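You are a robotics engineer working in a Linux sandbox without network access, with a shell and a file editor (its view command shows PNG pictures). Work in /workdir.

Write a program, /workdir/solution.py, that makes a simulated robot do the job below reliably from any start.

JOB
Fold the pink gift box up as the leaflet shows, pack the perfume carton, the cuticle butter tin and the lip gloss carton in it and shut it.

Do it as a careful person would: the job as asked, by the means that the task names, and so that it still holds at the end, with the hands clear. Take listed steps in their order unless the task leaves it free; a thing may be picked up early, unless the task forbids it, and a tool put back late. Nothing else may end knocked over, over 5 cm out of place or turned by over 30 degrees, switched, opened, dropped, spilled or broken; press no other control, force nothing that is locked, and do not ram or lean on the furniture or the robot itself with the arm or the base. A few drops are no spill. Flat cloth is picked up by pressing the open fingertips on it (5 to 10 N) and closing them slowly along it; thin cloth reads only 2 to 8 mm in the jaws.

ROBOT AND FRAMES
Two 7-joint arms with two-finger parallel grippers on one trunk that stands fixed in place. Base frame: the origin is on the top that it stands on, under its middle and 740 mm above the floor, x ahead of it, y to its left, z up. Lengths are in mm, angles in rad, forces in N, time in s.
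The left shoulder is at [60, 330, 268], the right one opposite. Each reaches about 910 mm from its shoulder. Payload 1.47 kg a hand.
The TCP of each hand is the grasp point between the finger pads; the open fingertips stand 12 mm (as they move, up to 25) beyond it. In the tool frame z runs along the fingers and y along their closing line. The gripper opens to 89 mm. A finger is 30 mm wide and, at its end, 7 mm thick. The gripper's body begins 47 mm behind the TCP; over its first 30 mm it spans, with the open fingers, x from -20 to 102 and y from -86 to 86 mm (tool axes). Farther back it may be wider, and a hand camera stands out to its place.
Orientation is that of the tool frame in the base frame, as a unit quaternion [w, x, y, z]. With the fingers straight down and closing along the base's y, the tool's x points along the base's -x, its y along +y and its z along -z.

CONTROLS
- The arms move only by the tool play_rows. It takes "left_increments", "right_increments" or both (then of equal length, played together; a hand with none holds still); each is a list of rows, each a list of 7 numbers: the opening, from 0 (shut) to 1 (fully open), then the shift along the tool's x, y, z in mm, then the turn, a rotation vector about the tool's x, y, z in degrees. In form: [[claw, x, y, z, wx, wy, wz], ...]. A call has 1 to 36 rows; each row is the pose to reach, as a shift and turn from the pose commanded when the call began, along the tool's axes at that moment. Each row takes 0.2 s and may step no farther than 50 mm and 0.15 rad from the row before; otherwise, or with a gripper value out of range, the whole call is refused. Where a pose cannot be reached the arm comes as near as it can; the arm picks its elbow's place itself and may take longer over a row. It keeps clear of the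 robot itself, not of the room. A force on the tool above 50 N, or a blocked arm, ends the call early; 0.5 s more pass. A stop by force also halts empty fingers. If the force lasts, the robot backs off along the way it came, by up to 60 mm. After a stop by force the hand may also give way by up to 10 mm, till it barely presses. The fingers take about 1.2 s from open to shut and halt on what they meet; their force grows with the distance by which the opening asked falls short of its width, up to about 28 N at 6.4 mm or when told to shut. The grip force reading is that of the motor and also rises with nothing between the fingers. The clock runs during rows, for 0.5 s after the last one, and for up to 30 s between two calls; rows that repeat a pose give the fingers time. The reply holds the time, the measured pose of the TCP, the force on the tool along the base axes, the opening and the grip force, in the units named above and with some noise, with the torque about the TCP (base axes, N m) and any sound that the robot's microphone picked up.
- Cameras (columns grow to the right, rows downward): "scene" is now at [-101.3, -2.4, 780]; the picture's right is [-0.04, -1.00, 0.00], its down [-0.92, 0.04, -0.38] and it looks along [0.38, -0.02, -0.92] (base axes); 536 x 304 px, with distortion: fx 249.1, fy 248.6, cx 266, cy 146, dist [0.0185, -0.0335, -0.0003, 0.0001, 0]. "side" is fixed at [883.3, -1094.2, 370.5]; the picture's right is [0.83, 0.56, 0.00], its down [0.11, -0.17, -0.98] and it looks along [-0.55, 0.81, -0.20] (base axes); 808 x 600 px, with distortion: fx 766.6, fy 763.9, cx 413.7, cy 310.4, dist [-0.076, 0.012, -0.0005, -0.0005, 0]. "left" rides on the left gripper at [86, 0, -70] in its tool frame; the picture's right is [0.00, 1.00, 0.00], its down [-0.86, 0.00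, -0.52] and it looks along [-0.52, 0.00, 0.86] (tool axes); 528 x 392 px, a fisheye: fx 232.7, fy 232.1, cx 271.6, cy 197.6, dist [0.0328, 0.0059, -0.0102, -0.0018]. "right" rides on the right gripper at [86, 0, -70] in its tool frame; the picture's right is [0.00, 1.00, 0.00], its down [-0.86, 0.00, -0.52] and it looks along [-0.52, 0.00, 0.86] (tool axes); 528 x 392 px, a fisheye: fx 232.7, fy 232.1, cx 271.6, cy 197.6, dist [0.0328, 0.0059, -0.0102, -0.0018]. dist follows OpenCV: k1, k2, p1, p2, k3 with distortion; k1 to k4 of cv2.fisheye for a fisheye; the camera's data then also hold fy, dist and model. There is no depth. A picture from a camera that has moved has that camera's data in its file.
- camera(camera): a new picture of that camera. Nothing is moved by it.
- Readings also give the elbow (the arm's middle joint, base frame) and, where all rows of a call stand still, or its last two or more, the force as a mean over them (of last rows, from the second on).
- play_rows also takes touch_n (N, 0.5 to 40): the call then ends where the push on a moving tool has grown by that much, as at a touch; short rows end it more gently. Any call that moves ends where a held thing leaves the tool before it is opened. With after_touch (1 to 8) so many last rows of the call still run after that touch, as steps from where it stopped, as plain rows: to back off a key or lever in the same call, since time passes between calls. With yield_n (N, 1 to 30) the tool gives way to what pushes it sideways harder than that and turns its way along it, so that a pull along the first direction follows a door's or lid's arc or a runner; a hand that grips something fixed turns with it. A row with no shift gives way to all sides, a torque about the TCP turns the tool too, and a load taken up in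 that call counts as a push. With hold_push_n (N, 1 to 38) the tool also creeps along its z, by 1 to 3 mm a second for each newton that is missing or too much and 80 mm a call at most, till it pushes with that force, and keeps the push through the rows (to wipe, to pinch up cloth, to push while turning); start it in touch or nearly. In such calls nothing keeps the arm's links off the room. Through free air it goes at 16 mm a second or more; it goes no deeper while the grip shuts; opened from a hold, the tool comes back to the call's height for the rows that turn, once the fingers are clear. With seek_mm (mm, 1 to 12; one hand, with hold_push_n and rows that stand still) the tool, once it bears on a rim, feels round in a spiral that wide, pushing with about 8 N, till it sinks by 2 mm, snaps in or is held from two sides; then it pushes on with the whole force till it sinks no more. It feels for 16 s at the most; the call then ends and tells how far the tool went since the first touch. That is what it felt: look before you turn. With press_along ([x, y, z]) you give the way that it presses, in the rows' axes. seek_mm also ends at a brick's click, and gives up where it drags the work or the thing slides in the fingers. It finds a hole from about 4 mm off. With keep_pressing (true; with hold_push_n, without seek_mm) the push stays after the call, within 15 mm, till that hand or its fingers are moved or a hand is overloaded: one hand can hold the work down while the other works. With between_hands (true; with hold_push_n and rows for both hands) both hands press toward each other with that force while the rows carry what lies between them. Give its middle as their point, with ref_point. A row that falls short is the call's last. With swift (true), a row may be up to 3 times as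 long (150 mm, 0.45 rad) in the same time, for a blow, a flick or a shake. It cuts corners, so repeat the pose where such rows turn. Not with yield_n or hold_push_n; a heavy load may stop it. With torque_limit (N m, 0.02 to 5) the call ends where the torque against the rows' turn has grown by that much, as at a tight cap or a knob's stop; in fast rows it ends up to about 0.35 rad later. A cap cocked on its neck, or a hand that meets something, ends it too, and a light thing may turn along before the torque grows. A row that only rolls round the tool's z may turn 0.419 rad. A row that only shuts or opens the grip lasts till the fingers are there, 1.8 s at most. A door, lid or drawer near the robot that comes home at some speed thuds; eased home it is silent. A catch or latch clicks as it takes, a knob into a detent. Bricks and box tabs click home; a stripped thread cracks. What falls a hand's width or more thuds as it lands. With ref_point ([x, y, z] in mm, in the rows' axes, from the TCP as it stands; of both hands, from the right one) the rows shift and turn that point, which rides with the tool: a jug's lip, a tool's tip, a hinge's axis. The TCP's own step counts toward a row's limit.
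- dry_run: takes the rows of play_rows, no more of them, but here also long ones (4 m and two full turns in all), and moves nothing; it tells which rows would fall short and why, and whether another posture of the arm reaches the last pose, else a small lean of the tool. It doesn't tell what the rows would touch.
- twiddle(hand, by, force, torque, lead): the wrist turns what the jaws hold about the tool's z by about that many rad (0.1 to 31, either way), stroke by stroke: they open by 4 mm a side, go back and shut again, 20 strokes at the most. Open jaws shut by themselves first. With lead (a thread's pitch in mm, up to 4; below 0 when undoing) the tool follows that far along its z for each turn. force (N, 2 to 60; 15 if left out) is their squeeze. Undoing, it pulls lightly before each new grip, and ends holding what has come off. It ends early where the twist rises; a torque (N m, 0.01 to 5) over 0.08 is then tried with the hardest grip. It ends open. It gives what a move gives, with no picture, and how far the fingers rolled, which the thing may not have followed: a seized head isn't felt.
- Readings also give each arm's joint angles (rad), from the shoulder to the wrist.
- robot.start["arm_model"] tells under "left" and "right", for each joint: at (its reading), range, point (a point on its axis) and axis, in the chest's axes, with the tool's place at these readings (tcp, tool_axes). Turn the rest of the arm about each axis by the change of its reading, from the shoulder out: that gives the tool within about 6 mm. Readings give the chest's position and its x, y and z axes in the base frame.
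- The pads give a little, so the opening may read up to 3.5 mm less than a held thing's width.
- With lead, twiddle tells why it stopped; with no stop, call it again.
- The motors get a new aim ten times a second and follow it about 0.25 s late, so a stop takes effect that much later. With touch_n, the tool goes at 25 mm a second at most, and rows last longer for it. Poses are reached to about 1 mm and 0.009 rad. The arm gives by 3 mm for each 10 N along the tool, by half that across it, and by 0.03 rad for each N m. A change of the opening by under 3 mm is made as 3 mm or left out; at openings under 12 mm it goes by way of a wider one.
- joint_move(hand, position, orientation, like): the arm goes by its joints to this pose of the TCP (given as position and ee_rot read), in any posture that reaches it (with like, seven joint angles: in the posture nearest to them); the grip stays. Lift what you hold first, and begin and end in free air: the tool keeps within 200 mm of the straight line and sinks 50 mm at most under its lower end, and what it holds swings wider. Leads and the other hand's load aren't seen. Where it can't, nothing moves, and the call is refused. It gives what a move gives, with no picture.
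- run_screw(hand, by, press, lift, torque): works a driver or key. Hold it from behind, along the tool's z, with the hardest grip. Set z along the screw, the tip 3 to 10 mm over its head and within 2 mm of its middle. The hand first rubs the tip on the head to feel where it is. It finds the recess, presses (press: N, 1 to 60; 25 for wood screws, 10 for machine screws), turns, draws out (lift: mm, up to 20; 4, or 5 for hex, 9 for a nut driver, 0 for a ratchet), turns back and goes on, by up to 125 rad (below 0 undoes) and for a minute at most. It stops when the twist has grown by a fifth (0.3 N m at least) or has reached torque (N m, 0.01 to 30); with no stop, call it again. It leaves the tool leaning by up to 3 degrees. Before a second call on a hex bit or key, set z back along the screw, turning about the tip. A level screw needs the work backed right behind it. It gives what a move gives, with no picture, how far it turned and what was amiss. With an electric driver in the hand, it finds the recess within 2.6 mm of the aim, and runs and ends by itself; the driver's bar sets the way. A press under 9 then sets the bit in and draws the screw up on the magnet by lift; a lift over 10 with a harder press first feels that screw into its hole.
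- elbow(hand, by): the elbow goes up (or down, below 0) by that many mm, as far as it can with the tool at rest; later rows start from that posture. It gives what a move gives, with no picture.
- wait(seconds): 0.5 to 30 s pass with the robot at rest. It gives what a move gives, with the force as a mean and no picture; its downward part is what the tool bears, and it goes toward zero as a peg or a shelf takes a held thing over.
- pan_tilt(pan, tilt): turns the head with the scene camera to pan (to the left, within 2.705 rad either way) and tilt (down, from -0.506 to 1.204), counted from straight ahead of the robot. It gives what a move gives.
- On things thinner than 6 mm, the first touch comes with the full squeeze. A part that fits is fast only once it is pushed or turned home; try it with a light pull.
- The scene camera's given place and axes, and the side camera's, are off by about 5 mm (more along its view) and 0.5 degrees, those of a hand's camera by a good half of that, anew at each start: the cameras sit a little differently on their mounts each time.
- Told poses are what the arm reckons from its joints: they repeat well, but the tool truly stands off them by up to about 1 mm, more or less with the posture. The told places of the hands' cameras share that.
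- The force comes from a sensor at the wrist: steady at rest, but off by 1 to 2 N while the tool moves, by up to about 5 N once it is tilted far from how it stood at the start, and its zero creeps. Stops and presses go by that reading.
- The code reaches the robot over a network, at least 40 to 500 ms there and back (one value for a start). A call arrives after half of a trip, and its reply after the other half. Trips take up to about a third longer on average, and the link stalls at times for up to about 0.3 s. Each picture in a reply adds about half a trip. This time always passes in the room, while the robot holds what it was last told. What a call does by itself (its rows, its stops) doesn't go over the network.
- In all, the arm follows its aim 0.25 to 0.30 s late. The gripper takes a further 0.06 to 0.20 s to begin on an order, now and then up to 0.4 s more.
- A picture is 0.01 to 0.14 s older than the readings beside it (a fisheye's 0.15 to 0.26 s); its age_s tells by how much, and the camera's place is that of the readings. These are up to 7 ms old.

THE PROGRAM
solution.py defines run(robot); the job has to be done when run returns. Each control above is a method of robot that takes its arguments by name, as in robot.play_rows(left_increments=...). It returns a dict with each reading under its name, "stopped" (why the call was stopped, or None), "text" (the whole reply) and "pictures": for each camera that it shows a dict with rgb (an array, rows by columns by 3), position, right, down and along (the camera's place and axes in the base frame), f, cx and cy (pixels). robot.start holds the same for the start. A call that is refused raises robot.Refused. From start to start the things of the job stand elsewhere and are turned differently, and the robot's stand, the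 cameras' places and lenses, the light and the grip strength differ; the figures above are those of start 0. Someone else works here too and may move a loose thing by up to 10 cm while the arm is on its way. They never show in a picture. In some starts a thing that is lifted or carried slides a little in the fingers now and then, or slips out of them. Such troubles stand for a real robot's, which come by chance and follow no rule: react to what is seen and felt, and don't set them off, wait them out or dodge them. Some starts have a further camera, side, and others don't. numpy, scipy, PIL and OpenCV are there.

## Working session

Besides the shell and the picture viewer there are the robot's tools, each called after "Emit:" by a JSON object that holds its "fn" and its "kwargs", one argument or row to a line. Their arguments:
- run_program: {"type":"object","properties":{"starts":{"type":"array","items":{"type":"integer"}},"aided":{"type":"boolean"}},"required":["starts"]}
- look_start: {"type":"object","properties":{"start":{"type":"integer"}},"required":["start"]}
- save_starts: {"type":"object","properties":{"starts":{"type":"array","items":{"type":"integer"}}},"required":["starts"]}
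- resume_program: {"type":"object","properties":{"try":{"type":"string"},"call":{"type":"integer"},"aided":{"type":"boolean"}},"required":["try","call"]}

Start 0 reads:
t: 0.0
left_position: [413.6, 207.6, 310.2]
left_ee_rot: [0.0, 0.0, 1.0, 0.0]
left_wrist_force: [0.0, 0.0, 0.0]
left_moment: [0.0, 0.0, 0.0]
left_opening: 88.7
left_gripper_force: 0.1
left_joint angles: [0.442, -0.358, -0.091, 2.161, -0.033, 1.337, -2.777]
left_elbow: [14.1, 357.2, 560.9]
right_position: [379.2, -98.4, 302.1]
right_ee_rot: [0.0, 0.0, 1.0, 0.0]
right_wrist_force: [0.0, 0.0, 0.0]
right_moment: [0.0, 0.0, 0.0]
right_opening: 88.7
right_gripper_force: 0.0
right_joint angles: [0.857, -0.293, -0.199, 2.122, -0.059, 1.307, -2.459]
right_elbow: [45.0, -362.9, 563.0]
chest position: [-0.1, 0.1, 268.1]
chest axes: [[1.0, -0.0002, 0.0], [0.0002, 1.0, 0.0], [0.0, 0.0, 1.0]]
head pan, tilt: [-0.042, 1.18]
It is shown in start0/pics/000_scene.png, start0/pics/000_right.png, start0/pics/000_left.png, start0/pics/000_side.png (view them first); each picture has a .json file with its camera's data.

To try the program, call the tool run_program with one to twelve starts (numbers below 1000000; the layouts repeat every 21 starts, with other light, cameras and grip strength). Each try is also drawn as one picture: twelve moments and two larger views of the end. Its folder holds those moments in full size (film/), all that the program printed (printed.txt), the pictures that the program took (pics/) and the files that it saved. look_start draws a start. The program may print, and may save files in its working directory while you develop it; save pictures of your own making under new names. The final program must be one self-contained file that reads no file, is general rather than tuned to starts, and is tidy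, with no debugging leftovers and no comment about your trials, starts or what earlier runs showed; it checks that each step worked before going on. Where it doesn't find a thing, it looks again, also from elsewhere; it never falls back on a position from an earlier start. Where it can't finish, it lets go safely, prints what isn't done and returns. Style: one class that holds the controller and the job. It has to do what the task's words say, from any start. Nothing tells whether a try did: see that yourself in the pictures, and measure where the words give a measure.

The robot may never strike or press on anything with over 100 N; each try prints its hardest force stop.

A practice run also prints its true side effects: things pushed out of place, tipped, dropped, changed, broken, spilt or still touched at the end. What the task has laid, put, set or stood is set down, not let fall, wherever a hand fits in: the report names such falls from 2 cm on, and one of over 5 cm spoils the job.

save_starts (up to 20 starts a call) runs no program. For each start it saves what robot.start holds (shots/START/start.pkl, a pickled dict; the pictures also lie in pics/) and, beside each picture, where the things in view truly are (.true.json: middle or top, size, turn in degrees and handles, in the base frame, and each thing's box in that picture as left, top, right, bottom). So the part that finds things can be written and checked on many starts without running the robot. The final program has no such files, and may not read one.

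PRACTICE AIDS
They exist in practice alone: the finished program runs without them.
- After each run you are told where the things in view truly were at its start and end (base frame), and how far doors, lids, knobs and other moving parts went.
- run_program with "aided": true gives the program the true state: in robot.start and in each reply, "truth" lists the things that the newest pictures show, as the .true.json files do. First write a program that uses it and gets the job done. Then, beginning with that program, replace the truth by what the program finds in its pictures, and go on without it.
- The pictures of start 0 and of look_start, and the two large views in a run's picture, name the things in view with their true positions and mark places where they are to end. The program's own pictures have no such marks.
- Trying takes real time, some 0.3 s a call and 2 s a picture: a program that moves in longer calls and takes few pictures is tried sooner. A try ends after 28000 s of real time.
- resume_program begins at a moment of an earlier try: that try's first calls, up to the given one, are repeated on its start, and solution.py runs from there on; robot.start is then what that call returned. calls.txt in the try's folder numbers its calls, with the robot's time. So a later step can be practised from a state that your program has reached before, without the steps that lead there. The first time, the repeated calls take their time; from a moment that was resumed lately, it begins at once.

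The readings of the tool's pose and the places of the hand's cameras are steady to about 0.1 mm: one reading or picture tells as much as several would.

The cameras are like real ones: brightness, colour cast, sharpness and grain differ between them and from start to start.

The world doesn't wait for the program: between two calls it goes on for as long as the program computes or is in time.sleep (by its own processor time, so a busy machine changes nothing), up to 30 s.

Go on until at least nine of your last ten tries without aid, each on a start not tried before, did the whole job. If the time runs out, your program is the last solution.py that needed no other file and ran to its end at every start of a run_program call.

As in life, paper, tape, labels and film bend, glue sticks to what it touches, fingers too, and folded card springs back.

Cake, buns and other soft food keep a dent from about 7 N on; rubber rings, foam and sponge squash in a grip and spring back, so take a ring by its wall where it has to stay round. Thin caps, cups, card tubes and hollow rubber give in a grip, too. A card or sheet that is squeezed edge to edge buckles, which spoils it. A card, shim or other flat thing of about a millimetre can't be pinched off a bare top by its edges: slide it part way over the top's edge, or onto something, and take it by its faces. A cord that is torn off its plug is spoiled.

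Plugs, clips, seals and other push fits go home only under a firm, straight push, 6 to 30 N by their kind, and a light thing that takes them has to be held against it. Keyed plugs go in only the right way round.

```bash
cd /workdir; ls -laR . | head -50; for f in start0/pics/*.json; do echo $f; cat $f; echo; done; nproc; free -g; python3 -V
```

```text
.:
total 16
drwxr-xr-x  4 agent agent 4096 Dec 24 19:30 .
drwxr-xr-x 22 root  root  4096 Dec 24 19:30 ..
drwxr-xr-x  2 agent agent 4096 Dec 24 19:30 pics
drwxr-xr-x  3 agent agent 4096 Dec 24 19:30 start0

./pics:
total 8
drwxr-xr-x 2 agent agent 4096 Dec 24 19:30 .
drwxr-xr-x 4 agent agent 4096 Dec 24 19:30 ..

./start0:
total 12
drwxr-xr-x 3 agent agent 4096 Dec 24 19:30 .
drwxr-xr-x 4 agent agent 4096 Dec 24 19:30 ..
drwxr-xr-x 2 agent agent 4096 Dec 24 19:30 pics

./start0/pics:
total 1372
drwxr-xr-x 2 agent agent   4096 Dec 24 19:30 .
drwxr-xr-x 3 agent agent   4096 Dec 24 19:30 ..
-rw-r--r-- 1 agent agent    268 Jan  1  1970 000_left.json
-rw-r--r-- 1 agent agent 316632 Jan  1  1970 000_left.png
-rw-r--r-- 1 agent agent    266 Jan  1  1970 000_right.json
-rw-r--r-- 1 agent agent 266575 Jan  1  1970 000_right.png
-rw-r--r-- 1 agent agent    275 Jan  1  1970 000_scene.json
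-rw-r--r-- 1 agent agent 225888 Jan  1  1970 000_scene.png
-rw-r--r-- 1 agent agent    273 Jan  1  1970 000_side.json
-rw-r--r-- 1 agent agent 558595 Jan  1  1970 000_side.png
start0/pics/000_left.json
{"position": [327.7, 208.4, 379.4], "right": [0.0005, 1.0, -0.0015], "down": [0.8554, 0.0004, 0.518], "along": [0.518, -0.0016, -0.8554], "f": 232.7, "cx": 271.6, "cy": 197.6, "fy": 232.1, "dist": [0.0328, 0.0059, -0.0102, -0.0018], "model": "fisheye", "age_s": 0.234}
start0/pics/000_right.json
{"position": [294.1, -97.3, 371.4], "right": [0.0009, 1.0, -0.0016], "down": [0.8553, -0.0, 0.518], "along": [0.518, -0.0019, -0.8553], "f": 232.7, "cx": 271.6, "cy": 197.6, "fy": 232.1, "dist": [0.0328, 0.0059, -0.0102, -0.0018], "model": "fisheye", "age_s": 0.239}
start0/pics/000_scene.json
{"position": [-101.3, -2.4, 780.0], "right": [-0.0413, -0.9991, 0.0], "down": [-0.9237, 0.0382, -0.3811], "along": [0.3808, -0.0157, -0.9245], "f": 249.1, "cx": 266.0, "cy": 146.0, "fy": 248.6, "dist": [0.0185, -0.0335, -0.0003, 0.0001, 0], "model": "radial", "age_s": 0.038}
start0/pics/000_side.json
{"position": [883.3, -1094.2, 370.5], "right": [0.8296, 0.5584, 0.0], "down": [0.1121, -0.1665, -0.9797], "along": [-0.547, 0.8127, -0.2007], "f": 766.6, "cx": 413.7, "cy": 310.4, "fy": 763.9, "dist": [-0.076, 0.012, -0.0005, -0.0005, 0], "model": "radial", "age_s": 0.024}
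2
               total        used        free      shared  buff/cache   available
Mem:               3           0           3           0           0           3
Swap:              0           0           0
Python 3.13.15
```

View /workdir/start0/pics/000_scene.png

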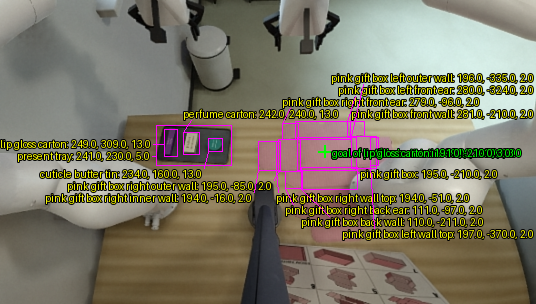

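View /workdir/start0/pics/000_right.png

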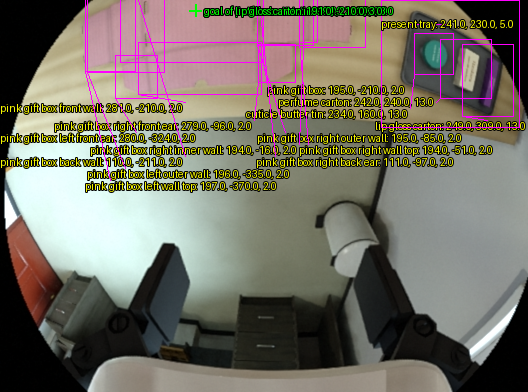

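View /workdir/start0/pics/000_left.png

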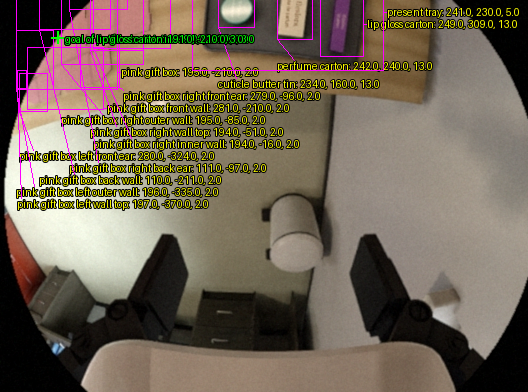

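View /workdir/start0/pics/000_side.png

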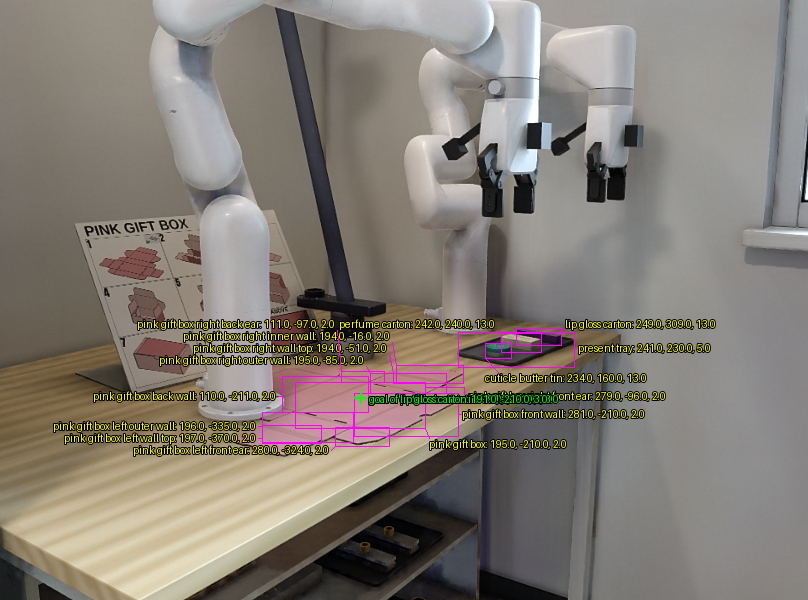

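Emit:
{"fn": "save_starts", "kwargs": {
  "starts": [0,1,2,3,4,5,6,7,8,9,10,11,12,13,14,15,16,17,18,19]
}}

```text
shots/0: start.pkl, pics/000_scene.true.json, pics/000_right.true.json, pics/000_left.true.json, pics/000_side.true.json
shots/1: start.pkl, pics/000_scene.true.json, pics/000_right.true.json, pics/000_left.true.json, pics/000_side.true.json
shots/2: start.pkl, pics/000_scene.true.json, pics/000_right.true.json, pics/000_left.true.json, pics/000_side.true.json
shots/3: start.pkl, pics/000_scene.true.json, pics/000_right.true.json, pics/000_left.true.json, pics/000_side.true.json
shots/4: start.pkl, pics/000_scene.true.json, pics/000_right.true.json, pics/000_left.true.json, pics/000_side.true.json
shots/5: start.pkl, pics/000_scene.true.json, pics/000_right.true.json, pics/000_left.true.json, pics/000_side.true.json
shots/6: start.pkl, pics/000_scene.true.json, pics/000_right.true.json, pics/000_left.true.json, pics/000_side.true.json
shots/7: start.pkl, pics/000_scene.true.json, pics/000_right.true.json, pics/000_left.true.json, pics/000_side.true.json
shots/8: start.pkl, pics/000_scene.true.json, pics/000_right.true.json, pics/000_left.true.json, pics/000_side.true.json
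shots/9: start.pkl, pics/000_scene.true.json, pics/000_right.true.json, pics/000_left.true.json, pics/000_side.true.json
shots/10: start.pkl, pics/000_scene.true.json, pics/000_right.true.json, pics/000_left.true.json, pics/000_side.true.json
shots/11: start.pkl, pics/000_scene.true.json, pics/000_right.true.json, pics/000_left.true.json, pics/000_side.true.json
shots/12: start.pkl, pics/000_scene.true.json, pics/000_right.true.json, pics/000_left.true.json, pics/000_side.true.json
shots/13: start.pkl, pics/000_scene.true.json, pics/000_right.true.json, pics/000_left.true.json, pics/000_side.true.json
shots/14: start.pkl, pics/000_scene.true.json, pics/000_right.true.json, pics/000_left.true.json, pics/000_side.true.json
shots/15: start.pkl, pics/000_scene.true.json, pics/000_right.true.json, pics/000_left.true.json, pics/000_side.true.json
shots/16: start.pkl, pics/000_scene.true.json, pics/000_right.true.json, pics/000_left.true.json, pics/000_side.true.json
shots/17: start.pkl, pics/000_scene.true.json, pics/000_right.true.json, pics/000_left.true.json, pics/000_side.true.json
shots/18: start.pkl, pics/000_scene.true.json, pics/000_right.true.json, pics/000_left.true.json, pics/000_side.true.json
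shots/19: start.pkl, pics/000_scene.true.json, pics/000_right.true.json, pics/000_left.true.json, pics/000_side.true.json
```

```bash
cd /workdir; ls -R shots/0; for c in scene side; do python3 -c "
import json;d=json.load(open('shots/0/pics/000_$c.true.json'))
print(type(d))
for x in (d if isinstance(d,list) else d.items()): print(x)
"; done
python3 -c "
import pickle
d=pickle.load(open('shots/0/start.pkl','rb'))
for k,v in d.items():
    if k=='pictures':
        for c,p in v.items(): print(c,{a:(b if a!='rgb' else b.shape) for a,b in p.items()})
    else: print(k,':',v)
"
```

```text
shots/0:
pics
start.pkl

shots/0/pics:
000_left.json
000_left.png
000_left.true.json
000_right.json
000_right.png
000_right.true.json
000_scene.json
000_scene.png
000_scene.true.json
000_side.json
000_side.png
000_side.true.json
<class 'dict'>
('time_s', 0.0)
('things', [{'name': 'pink gift box', 'centre': [195.0, -210.0, 2.0], 'size': [186.0, 108.0, 3.0], 'yaw': 90.0, 'tilt': 0, 'foot_top_z': [0.0, 3.0], 'box': [297, 137, 356, 170]}, {'name': 'perfume carton', 'centre': [242.0, 240.0, 13.0], 'size': [70.0, 36.0, 18.0], 'yaw': -6.0, 'tilt': 0, 'foot_top_z': [4.0, 22.0], 'box': [183, 132, 199, 154]}, {'name': 'pink gift box inside', 'top': [191.0, -210.0, 3.0], 'size': [142.0, 81.0], 'yaw': 90.0}, {'name': 'cuticle butter tin', 'centre': [234.0, 160.0, 13.0], 'size': [47.0, 47.0, 17.0], 'yaw': -6.0, 'tilt': 0, 'foot_top_z': [4.0, 21.0], 'box': [208, 138, 222, 151]}, {'name': 'lip gloss carton', 'centre': [249.0, 309.0, 13.0], 'size': [95.0, 20.0, 17.0], 'yaw': -6.0, 'tilt': 0, 'foot_top_z': [4.0, 21.0], 'box': [164, 129, 177, 156]}, {'name': 'pink gift box right front ear', 'centre': [279.0, -96.0, 2.0], 'handles': [[275.0, -78.0, 2.0]], 'moves': 'turns', 'axis': [1.0, 0.01, 0.0], 'pivot':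 [281.0, -120.0, 2.0], 'now': -0.0, 'shut_open': [90.0, 0.0], 'box': [282, 123, 298, 139]}, {'name': 'pink gift box front wall', 'centre': [281.0, -210.0, 2.0], 'moves': 'turns', 'axis': [0.01, -1.0, 0.0], 'pivot': [249.0, -210.0, 2.0], 'now': 0.0, 'shut_open': [90.0, 0.0], 'box': [295, 121, 350, 139]}, {'name': 'pink gift box right outer wall', 'centre': [195.0, -85.0, 2.0], 'moves': 'turns', 'axis': [1.0, 0.01, 0.0], 'pivot': [195.0, -117.0, 2.0], 'now': -0.0, 'shut_open': [90.0, 0.0], 'box': [278, 139, 300, 171]}, {'name': 'present tray', 'centre': [241.0, 230.0, 5.0], 'size': [130.0, 240.0, 10.0], 'yaw': -6.0, 'tilt': 0, 'foot_top_z': [0.0, 10.0], 'box': [156, 125, 231, 165]}, {'name': 'pink gift box right wall top', 'centre': [194.0, -51.0, 2.0], 'moves': 'turns', 'axis': [1.0, 0.01, 0.0], 'pivot': [194.0, -54.0, 2.0], 'now': 0.0, 'shut_open': [90.0, 0.0], 'box': [276, 141, 280, 170]}, {'name': 'pink gift box right inner wall', 'centre': [194.0, -16.0, 2.0], 'handles': [[194.0, 7.0, 2.0]], 'moves': 'turns', 'axis': [1.0, 0.01, 0.0], 'pivot': [194.0, -47.0, 2.0], 'now': 0.0, 'shut_open': [90.0, 0.0], 'box': [258, 141, 278, 170]}, {'name': 'pink gift box left front ear', 'centre': [280.0, -324.0, 2.0], 'handles': [[277.0, -342.0, 2.0]], 'moves': 'turns', 'axis': [-1.0, -0.01, 0.0], 'pivot': [282.0, -300.0, 2.0], 'now': -0.0, 'shut_open': [90.0, 0.0], 'box': [347, 121, 364, 136]}, {'name': 'pink gift box right back ear', 'centre': [111.0, -97.0, 2.0], 'handles': [[114.0, -79.0, 2.0]], 'moves': 'turns', 'axis': [1.0, 0.01, 0.0], 'pivot': [109.0, -121.0, 2.0], 'now': 0.0, 'shut_open': [90.0, 0.0], 'box': [285, 171, 302, 188]}, {'name': 'pink gift box back wall', 'centre': [110.0, -211.0, 2.0], 'moves': 'turns', 'axis': [-0.01, 1.0, 0.0], 'pivot': [141.0, -211.0, 2.0], 'now':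 -0.0, 'shut_open': [90.0, 0.0], 'box': [301, 167, 357, 189]}, {'name': 'pink gift box left outer wall', 'centre': [196.0, -335.0, 2.0], 'moves': 'turns', 'axis': [-1.0, -0.01, 0.0], 'pivot': [196.0, -304.0, 2.0], 'now': -0.0, 'shut_open': [90.0, 0.0], 'box': [351, 136, 376, 168]}, {'name': 'pink gift box left wall top', 'centre': [197.0, -370.0, 2.0], 'moves': 'turns', 'axis': [-1.0, -0.01, 0.0], 'pivot': [197.0, -367.0, 2.0], 'now': 0.0, 'shut_open': [90.0, 0.0], 'box': [370, 137, 378, 165]}])
<class 'dict'>
('time_s', 0.0)
('things', [{'name': 'pink gift box', 'centre': [195.0, -210.0, 2.0], 'size': [186.0, 108.0, 3.0], 'yaw': 90.0, 'tilt': 0, 'foot_top_z': [0.0, 3.0], 'box': [295, 382, 425, 428]}, {'name': 'perfume carton', 'centre': [242.0, 240.0, 13.0], 'size': [70.0, 36.0, 18.0], 'yaw': -6.0, 'tilt': 0, 'foot_top_z': [4.0, 22.0], 'box': [501, 333, 541, 352]}, {'name': 'pink gift box inside', 'top': [191.0, -210.0, 3.0], 'size': [142.0, 81.0], 'yaw': 90.0}, {'name': 'cuticle butter tin', 'centre': [234.0, 160.0, 13.0], 'size': [47.0, 47.0, 17.0], 'yaw': -6.0, 'tilt': 0, 'foot_top_z': [4.0, 21.0], 'box': [485, 343, 511, 358]}, {'name': 'lip gloss carton', 'centre': [249.0, 309.0, 13.0], 'size': [95.0, 20.0, 17.0], 'yaw': -6.0, 'tilt': 0, 'foot_top_z': [4.0, 21.0], 'box': [516, 328, 561, 345]}, {'name': 'pink gift box right front ear', 'centre': [279.0, -96.0, 2.0], 'handles': [[275.0, -78.0, 2.0]], 'moves': 'turns', 'axis': [1.0, 0.01, 0.0], 'pivot': [281.0, -120.0, 2.0], 'now': -0.0, 'shut_open': [90.0, 0.0], 'box': [425, 387, 464, 400]}, {'name': 'pink gift box front wall', 'centre': [281.0, -210.0, 2.0], 'moves': 'turns', 'axis': [0.01, -1.0, 0.0], 'pivot': [249.0, -210.0, 2.0], 'now': 0.0, 'shut_open': [90.0, 0.0], 'box': [354, 393, 458, 436]}, {'name': 'pink gift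 box right outer wall', 'centre': [195.0, -85.0, 2.0], 'moves': 'turns', 'axis': [1.0, 0.01, 0.0], 'pivot': [195.0, -117.0, 2.0], 'now': -0.0, 'shut_open': [90.0, 0.0], 'box': [370, 373, 446, 393]}, {'name': 'present tray', 'centre': [241.0, 230.0, 5.0], 'size': [130.0, 240.0, 10.0], 'yaw': -6.0, 'tilt': 0, 'foot_top_z': [0.0, 10.0], 'box': [458, 332, 574, 367]}, {'name': 'pink gift box right wall top', 'centre': [194.0, -51.0, 2.0], 'moves': 'turns', 'axis': [1.0, 0.01, 0.0], 'pivot': [194.0, -54.0, 2.0], 'now': 0.0, 'shut_open': [90.0, 0.0], 'box': [393, 373, 446, 383]}, {'name': 'pink gift box right inner wall', 'centre': [194.0, -16.0, 2.0], 'handles': [[194.0, 7.0, 2.0]], 'moves': 'turns', 'axis': [1.0, 0.01, 0.0], 'pivot': [194.0, -47.0, 2.0], 'now': 0.0, 'shut_open': [90.0, 0.0], 'box': [396, 365, 463, 383]}, {'name': 'pink gift box left front ear', 'centre': [280.0, -324.0, 2.0], 'handles': [[277.0, -342.0, 2.0]], 'moves': 'turns', 'axis': [-1.0, -0.01, 0.0], 'pivot': [282.0, -300.0, 2.0], 'now': -0.0, 'shut_open': [90.0, 0.0], 'box': [335, 427, 389, 446]}, {'name': 'pink gift box right back ear', 'centre': [111.0, -97.0, 2.0], 'handles': [[114.0, -79.0, 2.0]], 'moves': 'turns', 'axis': [1.0, 0.01, 0.0], 'pivot': [109.0, -121.0, 2.0], 'now': 0.0, 'shut_open': [90.0, 0.0], 'box': [341, 371, 384, 382]}, {'name': 'pink gift box back wall', 'centre': [110.0, -211.0, 2.0], 'moves': 'turns', 'axis': [-0.01, 1.0, 0.0], 'pivot': [141.0, -211.0, 2.0], 'now': -0.0, 'shut_open': [90.0, 0.0], 'box': [282, 376, 368, 412]}, {'name': 'pink gift box left outer wall', 'centre': [196.0, -335.0, 2.0], 'moves': 'turns', 'axis': [-1.0, -0.01, 0.0], 'pivot': [196.0, -304.0, 2.0], 'now': -0.0, 'shut_open': [90.0, 0.0], 'box': [262, 412, 353, 442]}, {'name': 'pink gift box left wall top',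 'centre': [197.0, -370.0, 2.0], 'moves': 'turns', 'axis': [-1.0, -0.01, 0.0], 'pivot': [197.0, -367.0, 2.0], 'now': 0.0, 'shut_open': [90.0, 0.0], 'box': [262, 425, 321, 443]}])
stopped : None
text : t: 0.0
left_position: [413.6, 207.6, 310.2]
left_ee_rot: [0.0, 0.0, 1.0, 0.0]
left_wrist_force: [0.0, 0.0, 0.0]
left_moment: [0.0, 0.0, 0.0]
left_opening: 88.7
left_gripper_force: 0.1
left_joint angles: [0.442, -0.358, -0.091, 2.161, -0.033, 1.337, -2.777]
left_elbow: [14.1, 357.2, 560.9]
right_position: [379.2, -98.4, 302.1]
right_ee_rot: [0.0, 0.0, 1.0, 0.0]
right_wrist_force: [0.0, 0.0, 0.0]
right_moment: [0.0, 0.0, 0.0]
right_opening: 88.7
right_gripper_force: 0.0
right_joint angles: [0.857, -0.293, -0.199, 2.122, -0.059, 1.307, -2.459]
right_elbow: [45.0, -362.9, 563.0]
chest position: [-0.1, 0.1, 268.1]
chest axes: [[1.0, -0.0002, 0.0], [0.0002, 1.0, 0.0], [0.0, 0.0, 1.0]]
head pan, tilt: [-0.042, 1.18]
t : 0.0
left_position : [413.6, 207.6, 310.2]
left_ee_rot : [0.0, 0.0, 1.0, 0.0]
left_wrist_force : [0.0, 0.0, 0.0]
left_moment : [0.0, 0.0, 0.0]
left_opening : 88.7
left_gripper_force : 0.1
left_joint angles : [0.442, -0.358, -0.091, 2.161, -0.033, 1.337, -2.777]
left_elbow : [14.1, 357.2, 560.9]
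right_position : [379.2, -98.4, 302.1]
right_ee_rot : [0.0, 0.0, 1.0, 0.0]
right_wrist_force : [0.0, 0.0, 0.0]
right_moment : [0.0, 0.0, 0.0]
right_opening : 88.7
right_gripper_force : 0.0
right_joint angles : [0.857, -0.293, -0.199, 2.122, -0.059, 1.307, -2.459]
right_elbow : [45.0, -362.9, 563.0]
chest position : [-0.1, 0.1, 268.1]
chest axes : [[1.0, -0.0002, 0.0], [0.0002, 1.0, 0.0], [0.0, 0.0, 1.0]]
head pan, tilt : [-0.042, 1.18]
scene {'position': array([-101.3,   -2.4,  780. ]), 'right': array([-0.0413, -0.9991,  0.    ]), 'down': array([-0.9237,  0.0382, -0.3811]), 'along': array([ 0.3808, -0.0157, -0.9245]), 'f': 249.1, 'cx': 266.0, 'cy': 146.0, 'fy': 248.6, 'dist': array([ 0.0185, -0.0335, -0.0003,  0.0001,  0.    ]), 'model': 'radial', 'age_s': 0.038, 'rgb': (304, 536, 3)}
right {'position': array([294.1, -97.3, 371.4]), 'right': array([ 9.0e-04,  1.0e+00, -1.6e-03]), 'down': array([ 0.8553, -0.    ,  0.518 ]), 'along': array([ 0.518 , -0.0019, -0.8553]), 'f': 232.7, 'cx': 271.6, 'cy': 197.6, 'fy': 232.1, 'dist': array([ 0.0328,  0.0059, -0.0102, -0.0018]), 'model': 'fisheye', 'age_s': 0.239, 'rgb': (392, 528, 3)}
left {'position': array([327.7, 208.4, 379.4]), 'right': array([ 5.0e-04,  1.0e+00, -1.5e-03]), 'down': array([8.554e-01, 4.000e-04, 5.180e-01]), 'along': array([ 0.518 , -0.0016, -0.8554]), 'f': 232.7, 'cx': 271.6, 'cy': 197.6, 'fy': 232.1, 'dist': array([ 0.0328,  0.0059, -0.0102, -0.0018]), 'model': 'fisheye', 'age_s': 0.234, 'rgb': (392, 528, 3)}
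side {'position': array([  883.3, -1094.2,   370.5]), 'right': array([0.8296, 0.5584, 0.    ]), 'down': array([ 0.1121, -0.1665, -0.9797]), 'along': array([-0.547 ,  0.8127, -0.2007]), 'f': 766.6, 'cx': 413.7, 'cy': 310.4, 'fy': 763.9, 'dist': array([-0.076 ,  0.012 , -0.0005, -0.0005,  0.    ]), 'model': 'radial', 'age_s': 0.024, 'rgb': (600, 808, 3)}
arm_model : {'left': {'at': [0.44227, -0.35779, -0.09146, 2.16019, -0.03299, 1.33779, -2.77734], 'range': [[-3.05433, 3.05433], [-2.02458, 2.05949], [-3.05433, 3.05433], [-0.05236, 3.15905], [-3.05433, 3.05433], [-1.65806, 3.10669], [-3.05433, 3.05433]], 'point': [[60.0, 330.0, 0.0], [60.0, 330.0, 0.0], [-32.7, 373.9, 274.5], [13.6, 357.3, 292.8], [342.6, 234.6, 289.1], [342.6, 234.6, 289.1], [413.6, 207.6, 192.2]], 'axis': [[0.0, 0.0, -1.0], [0.428, 0.9038, 0.0], [0.3165, -0.1499, -0.9367], [0.3489, 0.9366, -0.032], [-0.9092, 0.3465, 0.2307], [0.3562, 0.9344, 0.0001], [-0.0003, 0.0, 1.0]], 'slides': [False, False, False, False, False, False, False], 'tcp': [413.7, 207.5, 42.4], 'tool_axes': [[-1.0, -0.0001, -0.0003], [-0.0001, 1.0, 0.0], [0.0003, 0.0, -1.0]]}, 'right': {'at': [0.85643, -0.29252, -0.19879, 2.1218, -0.05882, 1.3069, -2.46004], 'range': [[-3.05433, 3.05433], [-2.02458, 2.05949], [-3.05433, 3.05433], [-0.05236, 3.15905], [-3.05433, 3.05433], [-1.65806, 3.10669], [-3.05433, 3.05433]], 'point': [[60.0, -330.0, 0.0], [60.0, -330.0, 0.0], [4.7, -393.8, 280.6], [44.8, -363.4, 295.4], [320.2, -146.0, 280.9], [320.2, -146.0, 280.9], [379.2, -98.1, 183.9]], 'axis': [[0.0, 0.0, 1.0], [-0.7555, 0.6552, 0.0], [-0.1889, -0.2178, 0.9575], [-0.6167, 0.7852, 0.0569], [0.75, 0.608, -0.2605], [-0.6297, 0.7769, 0.0001], [0.0001, 0.0003, -1.0]], 'slides': [False, False, False, False, False, False, False], 'tcp': [379.3, -98.1,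 34.1], 'tool_axes': [[-1.0, 0.0004, -0.0001], [0.0004, 1.0, 0.0003], [0.0001, 0.0003, -1.0]]}}
```

```bash
cd /workdir; mkdir -p v; cat > mont.py <<'E'
import sys
from PIL import Image, ImageDraw
def mont(paths, out, cols=3, scale=1.0, crop=None, labels=None):
    ims=[]
    for i,p in enumerate(paths):
        im=Image.open(p).convert('RGB')
        if crop: im=im.crop(crop)
        if scale!=1: im=im.resize((int(im.width*scale),int(im.height*scale)),Image.LANCZOS)
        ImageDraw.Draw(im).text((3,3),labels[i] if labels else '/'.join(p.split('/')[-3:]),fill=(255,255,0))
        ims.append(im)
    w=max(i.width for i in ims);h=max(i.height for i in ims)
    rows=(len(ims)+cols-1)//cols
    M=Image.new('RGB',(w*cols,h*rows))
    for k,im in enumerate(ims): M.paste(im,((k%cols)*w,(k//cols)*h))
    M.save(out)
if __name__=='__main__':
    mont(sys.argv[4:],sys.argv[1],int(sys.argv[2]),float(sys.argv[3]))
E
python3 mont.py v/a.png 3 1 shots/{0,1,2,3,4,5,6,7,8,9,10,11}/pics/000_scene.png
python3 mont.py v/b.png 3 1 shots/{12,13,14,15,16,17,18,19}/pics/000_scene.png
python3 mont.py v/c.png 1 3 shots/0/pics/000_scene.png
python3 - <<'E'
import json
for s in range(20):
    T={}
    for c in ['scene','side','left','right']:
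        for t in json.load(open(f'shots/{s}/pics/000_{c}.true.json'))['things']: T[t['name']]=t
    print(s,[ (n[:8],T[n]['centre'],T[n]['size'],T[n]['yaw']) for n in ['pink gift box','present tray','perfume carton','cuticle butter tin','lip gloss carton'] if n in T], len(T))
E
```

```text
0 [('pink gif', [195.0, -210.0, 2.0], [186.0, 108.0, 3.0], 90.0), ('present ', [241.0, 230.0, 5.0], [130.0, 240.0, 10.0], -6.0), ('perfume ', [242.0, 240.0, 13.0], [70.0, 36.0, 18.0], -6.0), ('cuticle ', [234.0, 160.0, 13.0], [47.0, 47.0, 17.0], -6.0), ('lip glos', [249.0, 309.0, 13.0], [95.0, 20.0, 17.0], -6.0)] 16
1 [('pink gif', [188.0, -153.0, 2.0], [186.0, 108.0, 3.0], 104.0), ('present ', [233.0, 241.0, 5.0], [130.0, 240.0, 10.0], -160.0), ('perfume ', [236.0, 231.0, 13.0], [70.0, 36.0, 18.0], -160.0), ('cuticle ', [208.0, 306.0, 13.0], [47.0, 47.0, 17.0], -160.0), ('lip glos', [261.0, 166.0, 13.0], [95.0, 20.0, 17.0], -160.0)] 15
2 [('pink gif', [100.0, -158.0, 2.0], [186.0, 108.0, 3.0], -94.0), ('present ', [177.0, -548.0, 5.0], [130.0, 240.0, 10.0], -83.0), ('perfume ', [186.0, -546.0, 13.0], [70.0, 36.0, 18.0], -83.0), ('cuticle ', [107.0, -556.0, 13.0], [47.0, 47.0, 17.0], -83.0), ('lip glos', [256.0, -538.0, 13.0], [95.0, 20.0, 17.0], -83.0)] 16
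3 [('pink gif', [98.0, -140.0, 2.0], [186.0, 108.0, 3.0], -87.0), ('present ', [214.0, -550.0, 5.0], [130.0, 240.0, 10.0], 116.0), ('perfume ', [205.0, -554.0, 13.0], [70.0, 36.0, 18.0], 116.0), ('cuticle ', [277.0, -519.0, 13.0], [47.0, 47.0, 17.0], 116.0), ('lip glos', [142.0, -585.0, 13.0], [95.0, 20.0, 17.0], 116.0)] 16
4 [('pink gif', [102.0, -144.0, 2.0], [186.0, 108.0, 3.0], -83.0), ('present ', [212.0, -549.0, 5.0], [130.0, 240.0, 10.0], 113.0), ('perfume ', [203.0, -553.0, 13.0], [70.0, 36.0, 18.0], 113.0), ('cuticle ', [277.0, -521.0, 13.0], [47.0, 47.0, 17.0], 113.0), ('lip glos', [139.0, -580.0, 13.0], [95.0, 20.0, 17.0], 113.0)] 16
5 [('pink gif', [210.0, -188.0, 2.0], [186.0, 108.0, 3.0], 116.0), ('present ', [164.0, 190.0, 5.0], [130.0, 240.0, 10.0], -98.0), ('perfume ', [174.0, 188.0, 13.0], [70.0, 36.0, 18.0], -98.0), ('cuticle ', [95.0, 199.0, 13.0], [47.0, 47.0, 17.0], -98.0), ('lip glos', [243.0, 179.0, 13.0], [95.0, 20.0, 17.0], -98.0)] 16
6 [('pink gif', [144.0, -140.0, 2.0], [186.0, 108.0, 3.0], 71.0), ('present ', [434.0, 50.0, 5.0], [130.0, 240.0, 10.0], 142.0), ('perfume ', [428.0, 42.0, 13.0], [70.0, 36.0, 18.0], 142.0), ('cuticle ', [477.0, 106.0, 13.0], [47.0, 47.0, 17.0], 142.0), ('lip glos', [386.0, -13.0, 13.0], [95.0, 20.0, 17.0], 142.0)] 15
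7 [('pink gif', [42.0, -169.0, 2.0], [186.0, 108.0, 3.0], -84.0), ('present ', [56.0, -556.0, 5.0], [130.0, 240.0, 10.0], -174.0), ('perfume ', [57.0, -566.0, 13.0], [70.0, 36.0, 18.0], -174.0), ('cuticle ', [48.0, -487.0, 13.0], [47.0, 47.0, 17.0], -174.0), ('lip glos', [65.0, -636.0, 13.0], [95.0, 20.0, 17.0], -174.0)] 13
8 [('pink gif', [162.0, 44.0, 2.0], [186.0, 108.0, 3.0], 72.0), ('present ', [128.0, 495.0, 5.0], [130.0, 240.0, 10.0], -71.0), ('perfume ', [137.0, 498.0, 13.0], [70.0, 36.0, 18.0], -71.0), ('cuticle ', [62.0, 472.0, 13.0], [47.0, 47.0, 17.0], -71.0), ('lip glos', [203.0, 521.0, 13.0], [95.0, 20.0, 17.0], -71.0)] 16
9 [('pink gif', [184.0, -114.0, 2.0], [186.0, 108.0, 3.0], 56.0), ('present ', [496.0, 154.0, 5.0], [130.0, 240.0, 10.0], -65.0), ('perfume ', [505.0, 158.0, 13.0], [70.0, 36.0, 18.0], -65.0), ('cuticle ', [432.0, 125.0, 13.0], [47.0, 47.0, 17.0], -65.0), ('lip glos', [569.0, 187.0, 13.0], [95.0, 20.0, 17.0], -65.0)] 15
10 [('pink gif', [117.0, -132.0, 2.0], [186.0, 108.0, 3.0], 82.0), ('present ', [381.0, 81.0, 5.0], [130.0, 240.0, 10.0], 108.0), ('perfume ', [372.0, 78.0, 13.0], [70.0, 36.0, 18.0], 108.0), ('cuticle ', [448.0, 103.0, 13.0], [47.0, 47.0, 17.0], 108.0), ('lip glos', [305.0, 56.0, 13.0], [95.0, 20.0, 17.0], 108.0)] 12
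11 [('pink gif', [103.0, -153.0, 2.0], [186.0, 108.0, 3.0], -92.0), ('present ', [165.0, -502.0, 5.0], [130.0, 240.0, 10.0], 95.0), ('perfume ', [155.0, -503.0, 13.0], [70.0, 36.0, 18.0], 95.0), ('cuticle ', [235.0, -496.0, 13.0], [47.0, 47.0, 17.0], 95.0), ('lip glos', [85.0, -510.0, 13.0], [95.0, 20.0, 17.0], 95.0)] 16
12 [('pink gif', [119.0, -155.0, 2.0], [186.0, 108.0, 3.0], -71.0), ('present ', [108.0, -560.0, 5.0], [130.0, 240.0, 10.0], 28.0), ('perfume ', [103.0, -551.0, 13.0], [70.0, 36.0, 18.0], 28.0), ('cuticle ', [141.0, -622.0, 13.0], [47.0, 47.0, 17.0], 28.0), ('lip glos', [71.0, -489.0, 13.0], [95.0, 20.0, 17.0], 28.0)] 16
13 [('pink gif', [152.0, -106.0, 2.0], [186.0, 108.0, 3.0], 107.0), ('present ', [224.0, 266.0, 5.0], [130.0, 240.0, 10.0], 180.0), ('perfume ', [224.0, 256.0, 13.0], [70.0, 36.0, 18.0], 180.0), ('cuticle ', [225.0, 336.0, 13.0], [47.0, 47.0, 17.0], 180.0), ('lip glos', [223.0, 186.0, 13.0], [95.0, 20.0, 17.0], 180.0)] 9
14 [('pink gif', [113.0, -123.0, 2.0], [186.0, 108.0, 3.0], -86.0), ('present ', [225.0, -518.0, 5.0], [130.0, 240.0, 10.0], -132.0), ('perfume ', [233.0, -525.0, 13.0], [70.0, 36.0, 18.0], -132.0), ('cuticle ', [173.0, -471.0, 13.0], [47.0, 47.0, 17.0], -132.0), ('lip glos', [285.0, -571.0, 13.0], [95.0, 20.0, 17.0], -132.0)] 16
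15 [('pink gif', [209.0, -132.0, 2.0], [186.0, 108.0, 3.0], 101.0), ('present ', [121.0, 189.0, 5.0], [130.0, 240.0, 10.0], 90.0), ('perfume ', [111.0, 189.0, 13.0], [70.0, 36.0, 18.0], 90.0), ('cuticle ', [191.0, 188.0, 13.0], [47.0, 47.0, 17.0], 90.0), ('lip glos', [41.0, 189.0, 13.0], [95.0, 20.0, 17.0], 90.0)] 16
16 [('pink gif', [87.0, -159.0, 2.0], [186.0, 108.0, 3.0], -102.0), ('present ', [209.0, -542.0, 5.0], [130.0, 240.0, 10.0], -14.0), ('perfume ', [212.0, -532.0, 13.0], [70.0, 36.0, 18.0], -14.0), ('cuticle ', [193.0, -610.0, 13.0], [47.0, 47.0, 17.0], -14.0), ('lip glos', [228.0, -464.0, 13.0], [95.0, 20.0, 17.0], -14.0)] 16
17 [('pink gif', [142.0, 83.0, 2.0], [186.0, 108.0, 3.0], 111.0), ('present ', [85.0, 503.0, 5.0], [130.0, 240.0, 10.0], 83.0), ('perfume ', [75.0, 504.0, 13.0], [70.0, 36.0, 18.0], 83.0), ('cuticle ', [154.0, 495.0, 13.0], [47.0, 47.0, 17.0], 83.0), ('lip glos', [6.0, 513.0, 13.0], [95.0, 20.0, 17.0], 83.0)] 16
18 [('pink gif', [55.0, -163.0, 2.0], [186.0, 108.0, 3.0], -84.0), ('present ', [82.0, -527.0, 5.0], [130.0, 240.0, 10.0], -71.0), ('perfume ', [92.0, -523.0, 13.0], [70.0, 36.0, 18.0], -71.0), ('cuticle ', [16.0, -549.0, 13.0], [47.0, 47.0, 17.0], -71.0), ('lip glos', [158.0, -501.0, 13.0], [95.0, 20.0, 17.0], -71.0)] 11
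19 [('pink gif', [112.0, -170.0, 2.0], [186.0, 108.0, 3.0], -91.0), ('present ', [105.0, -560.0, 5.0], [130.0, 240.0, 10.0], -149.0), ('perfume ', [110.0, -569.0, 13.0], [70.0, 36.0, 18.0], -149.0), ('cuticle ', [69.0, -500.0, 13.0], [47.0, 47.0, 17.0], -149.0), ('lip glos', [146.0, -629.0, 13.0], [95.0, 20.0, 17.0], -149.0)] 16
```

View /workdir/v/a.png

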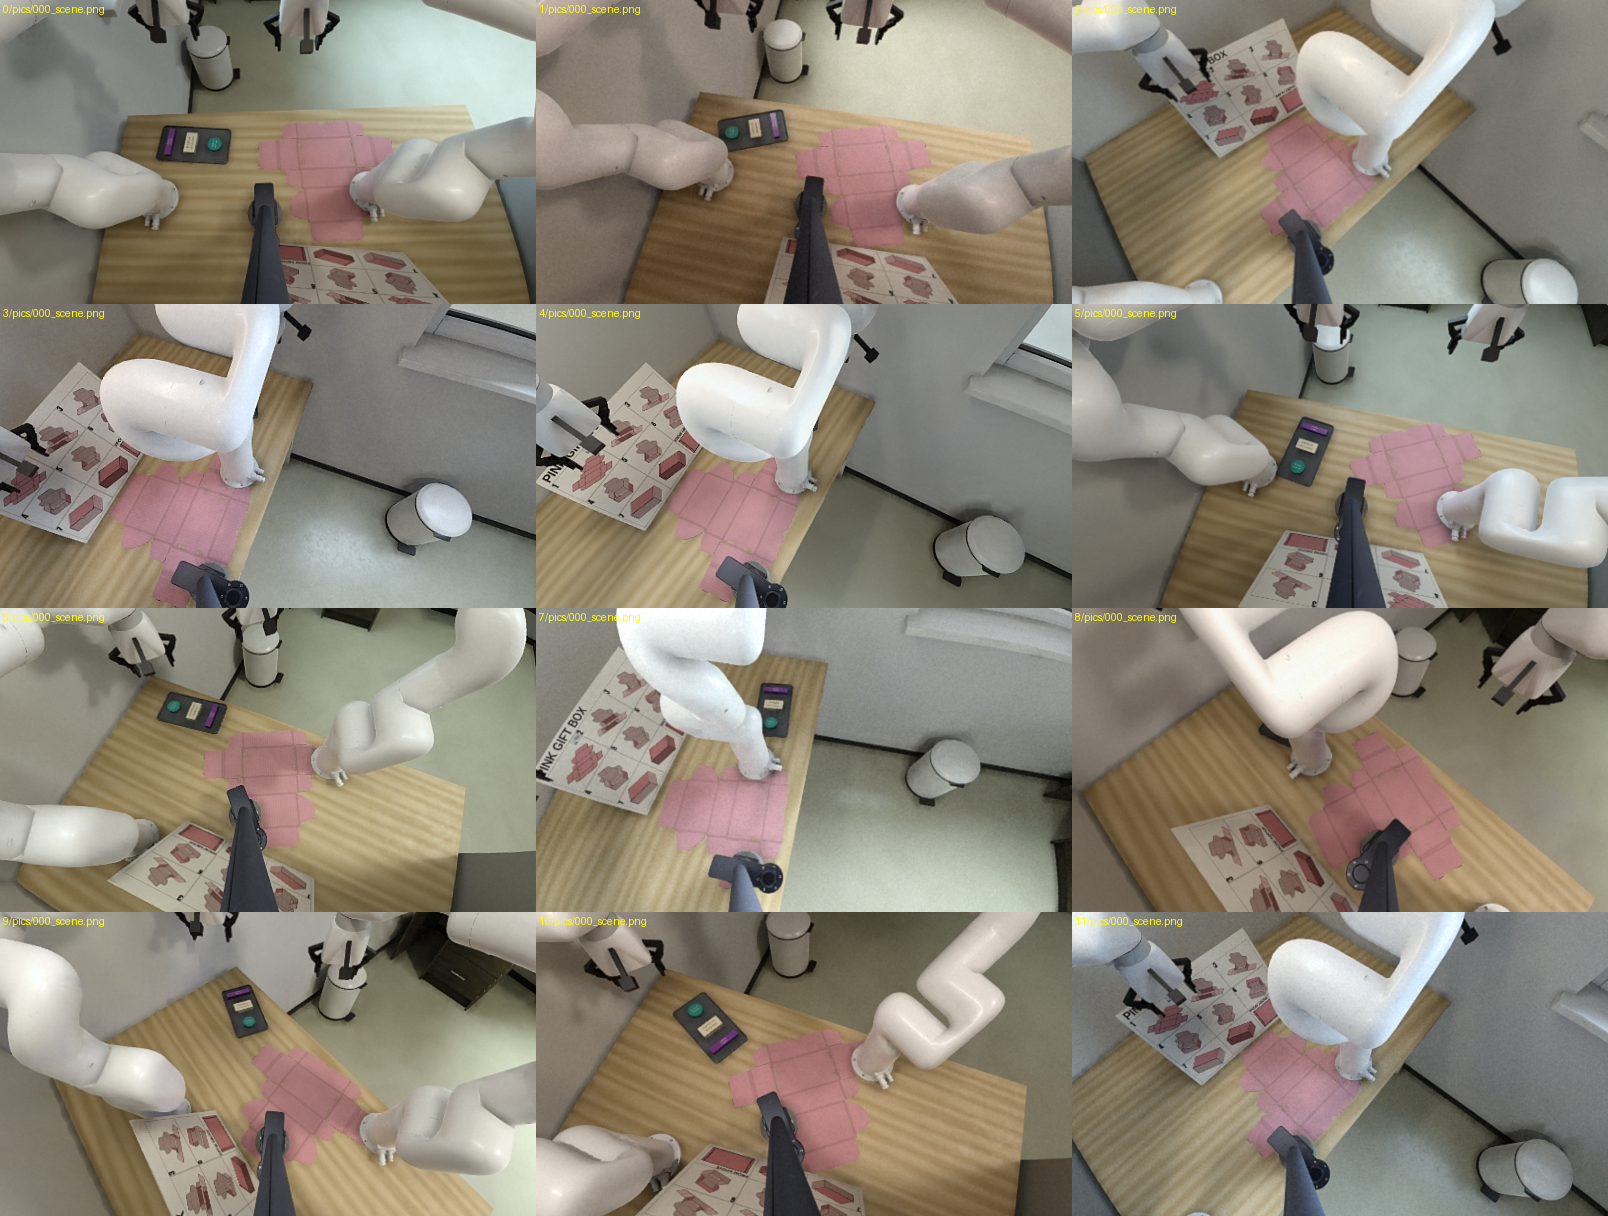

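View /workdir/v/c.png

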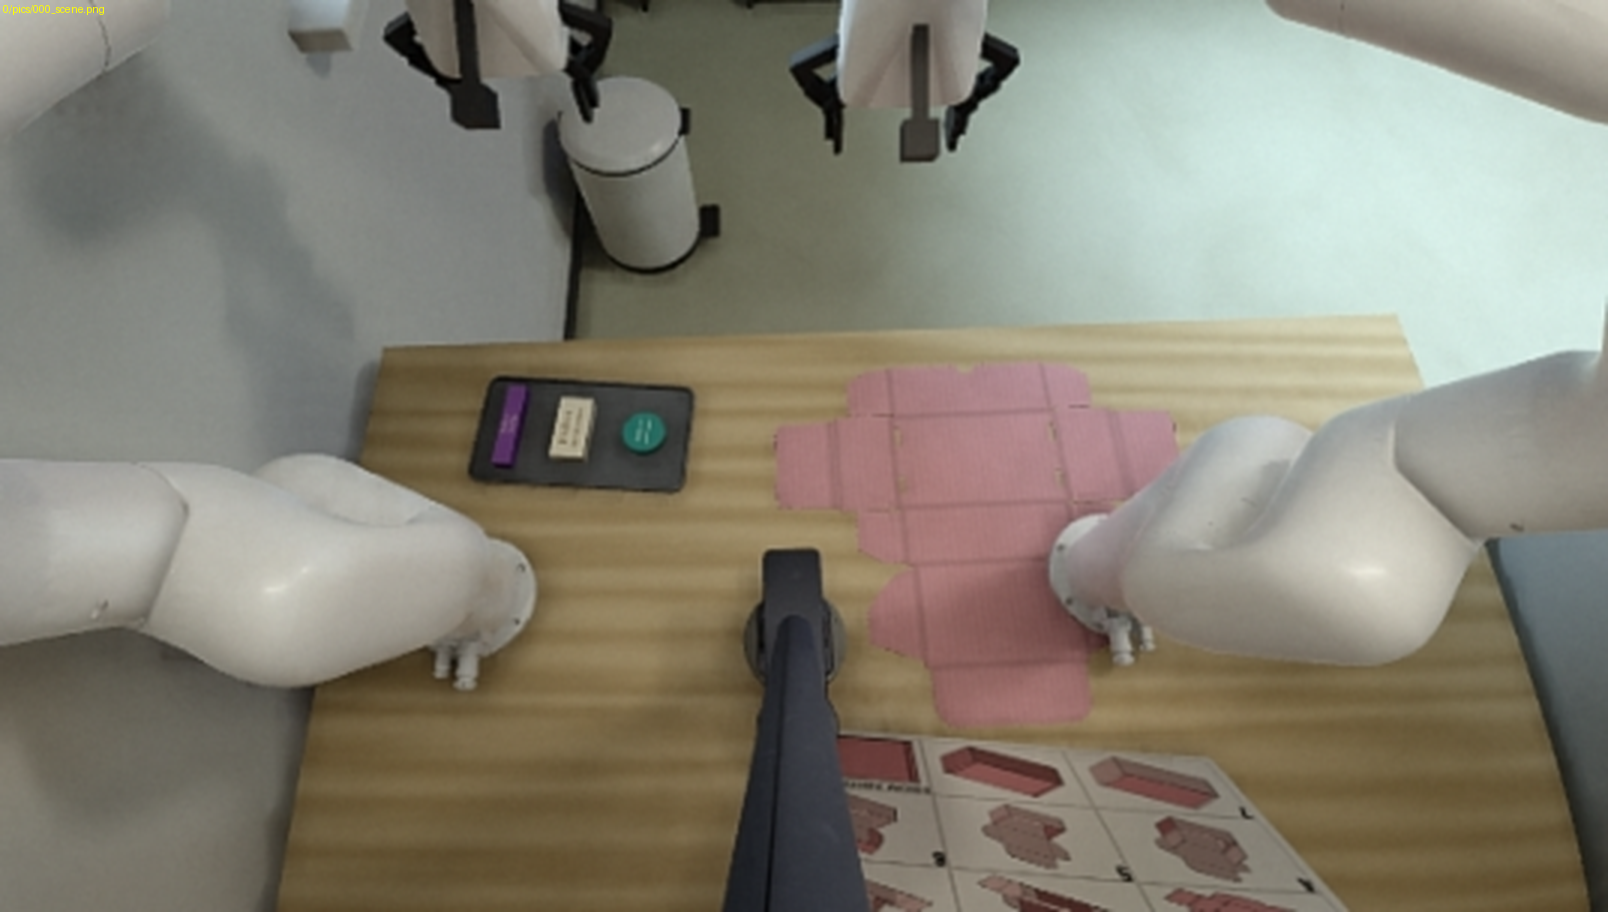

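```bash
cd /workdir; python3 mont.py v/a.png 3 0.8 shots/{1,2,3,5,6,7,8,9,17}/pics/000_side.png;  python3 mont.py v/d.png 3 1 shots/{2,3,7,11,12,16}/pics/000_{left,right}.png
```

```text
(no output)
```

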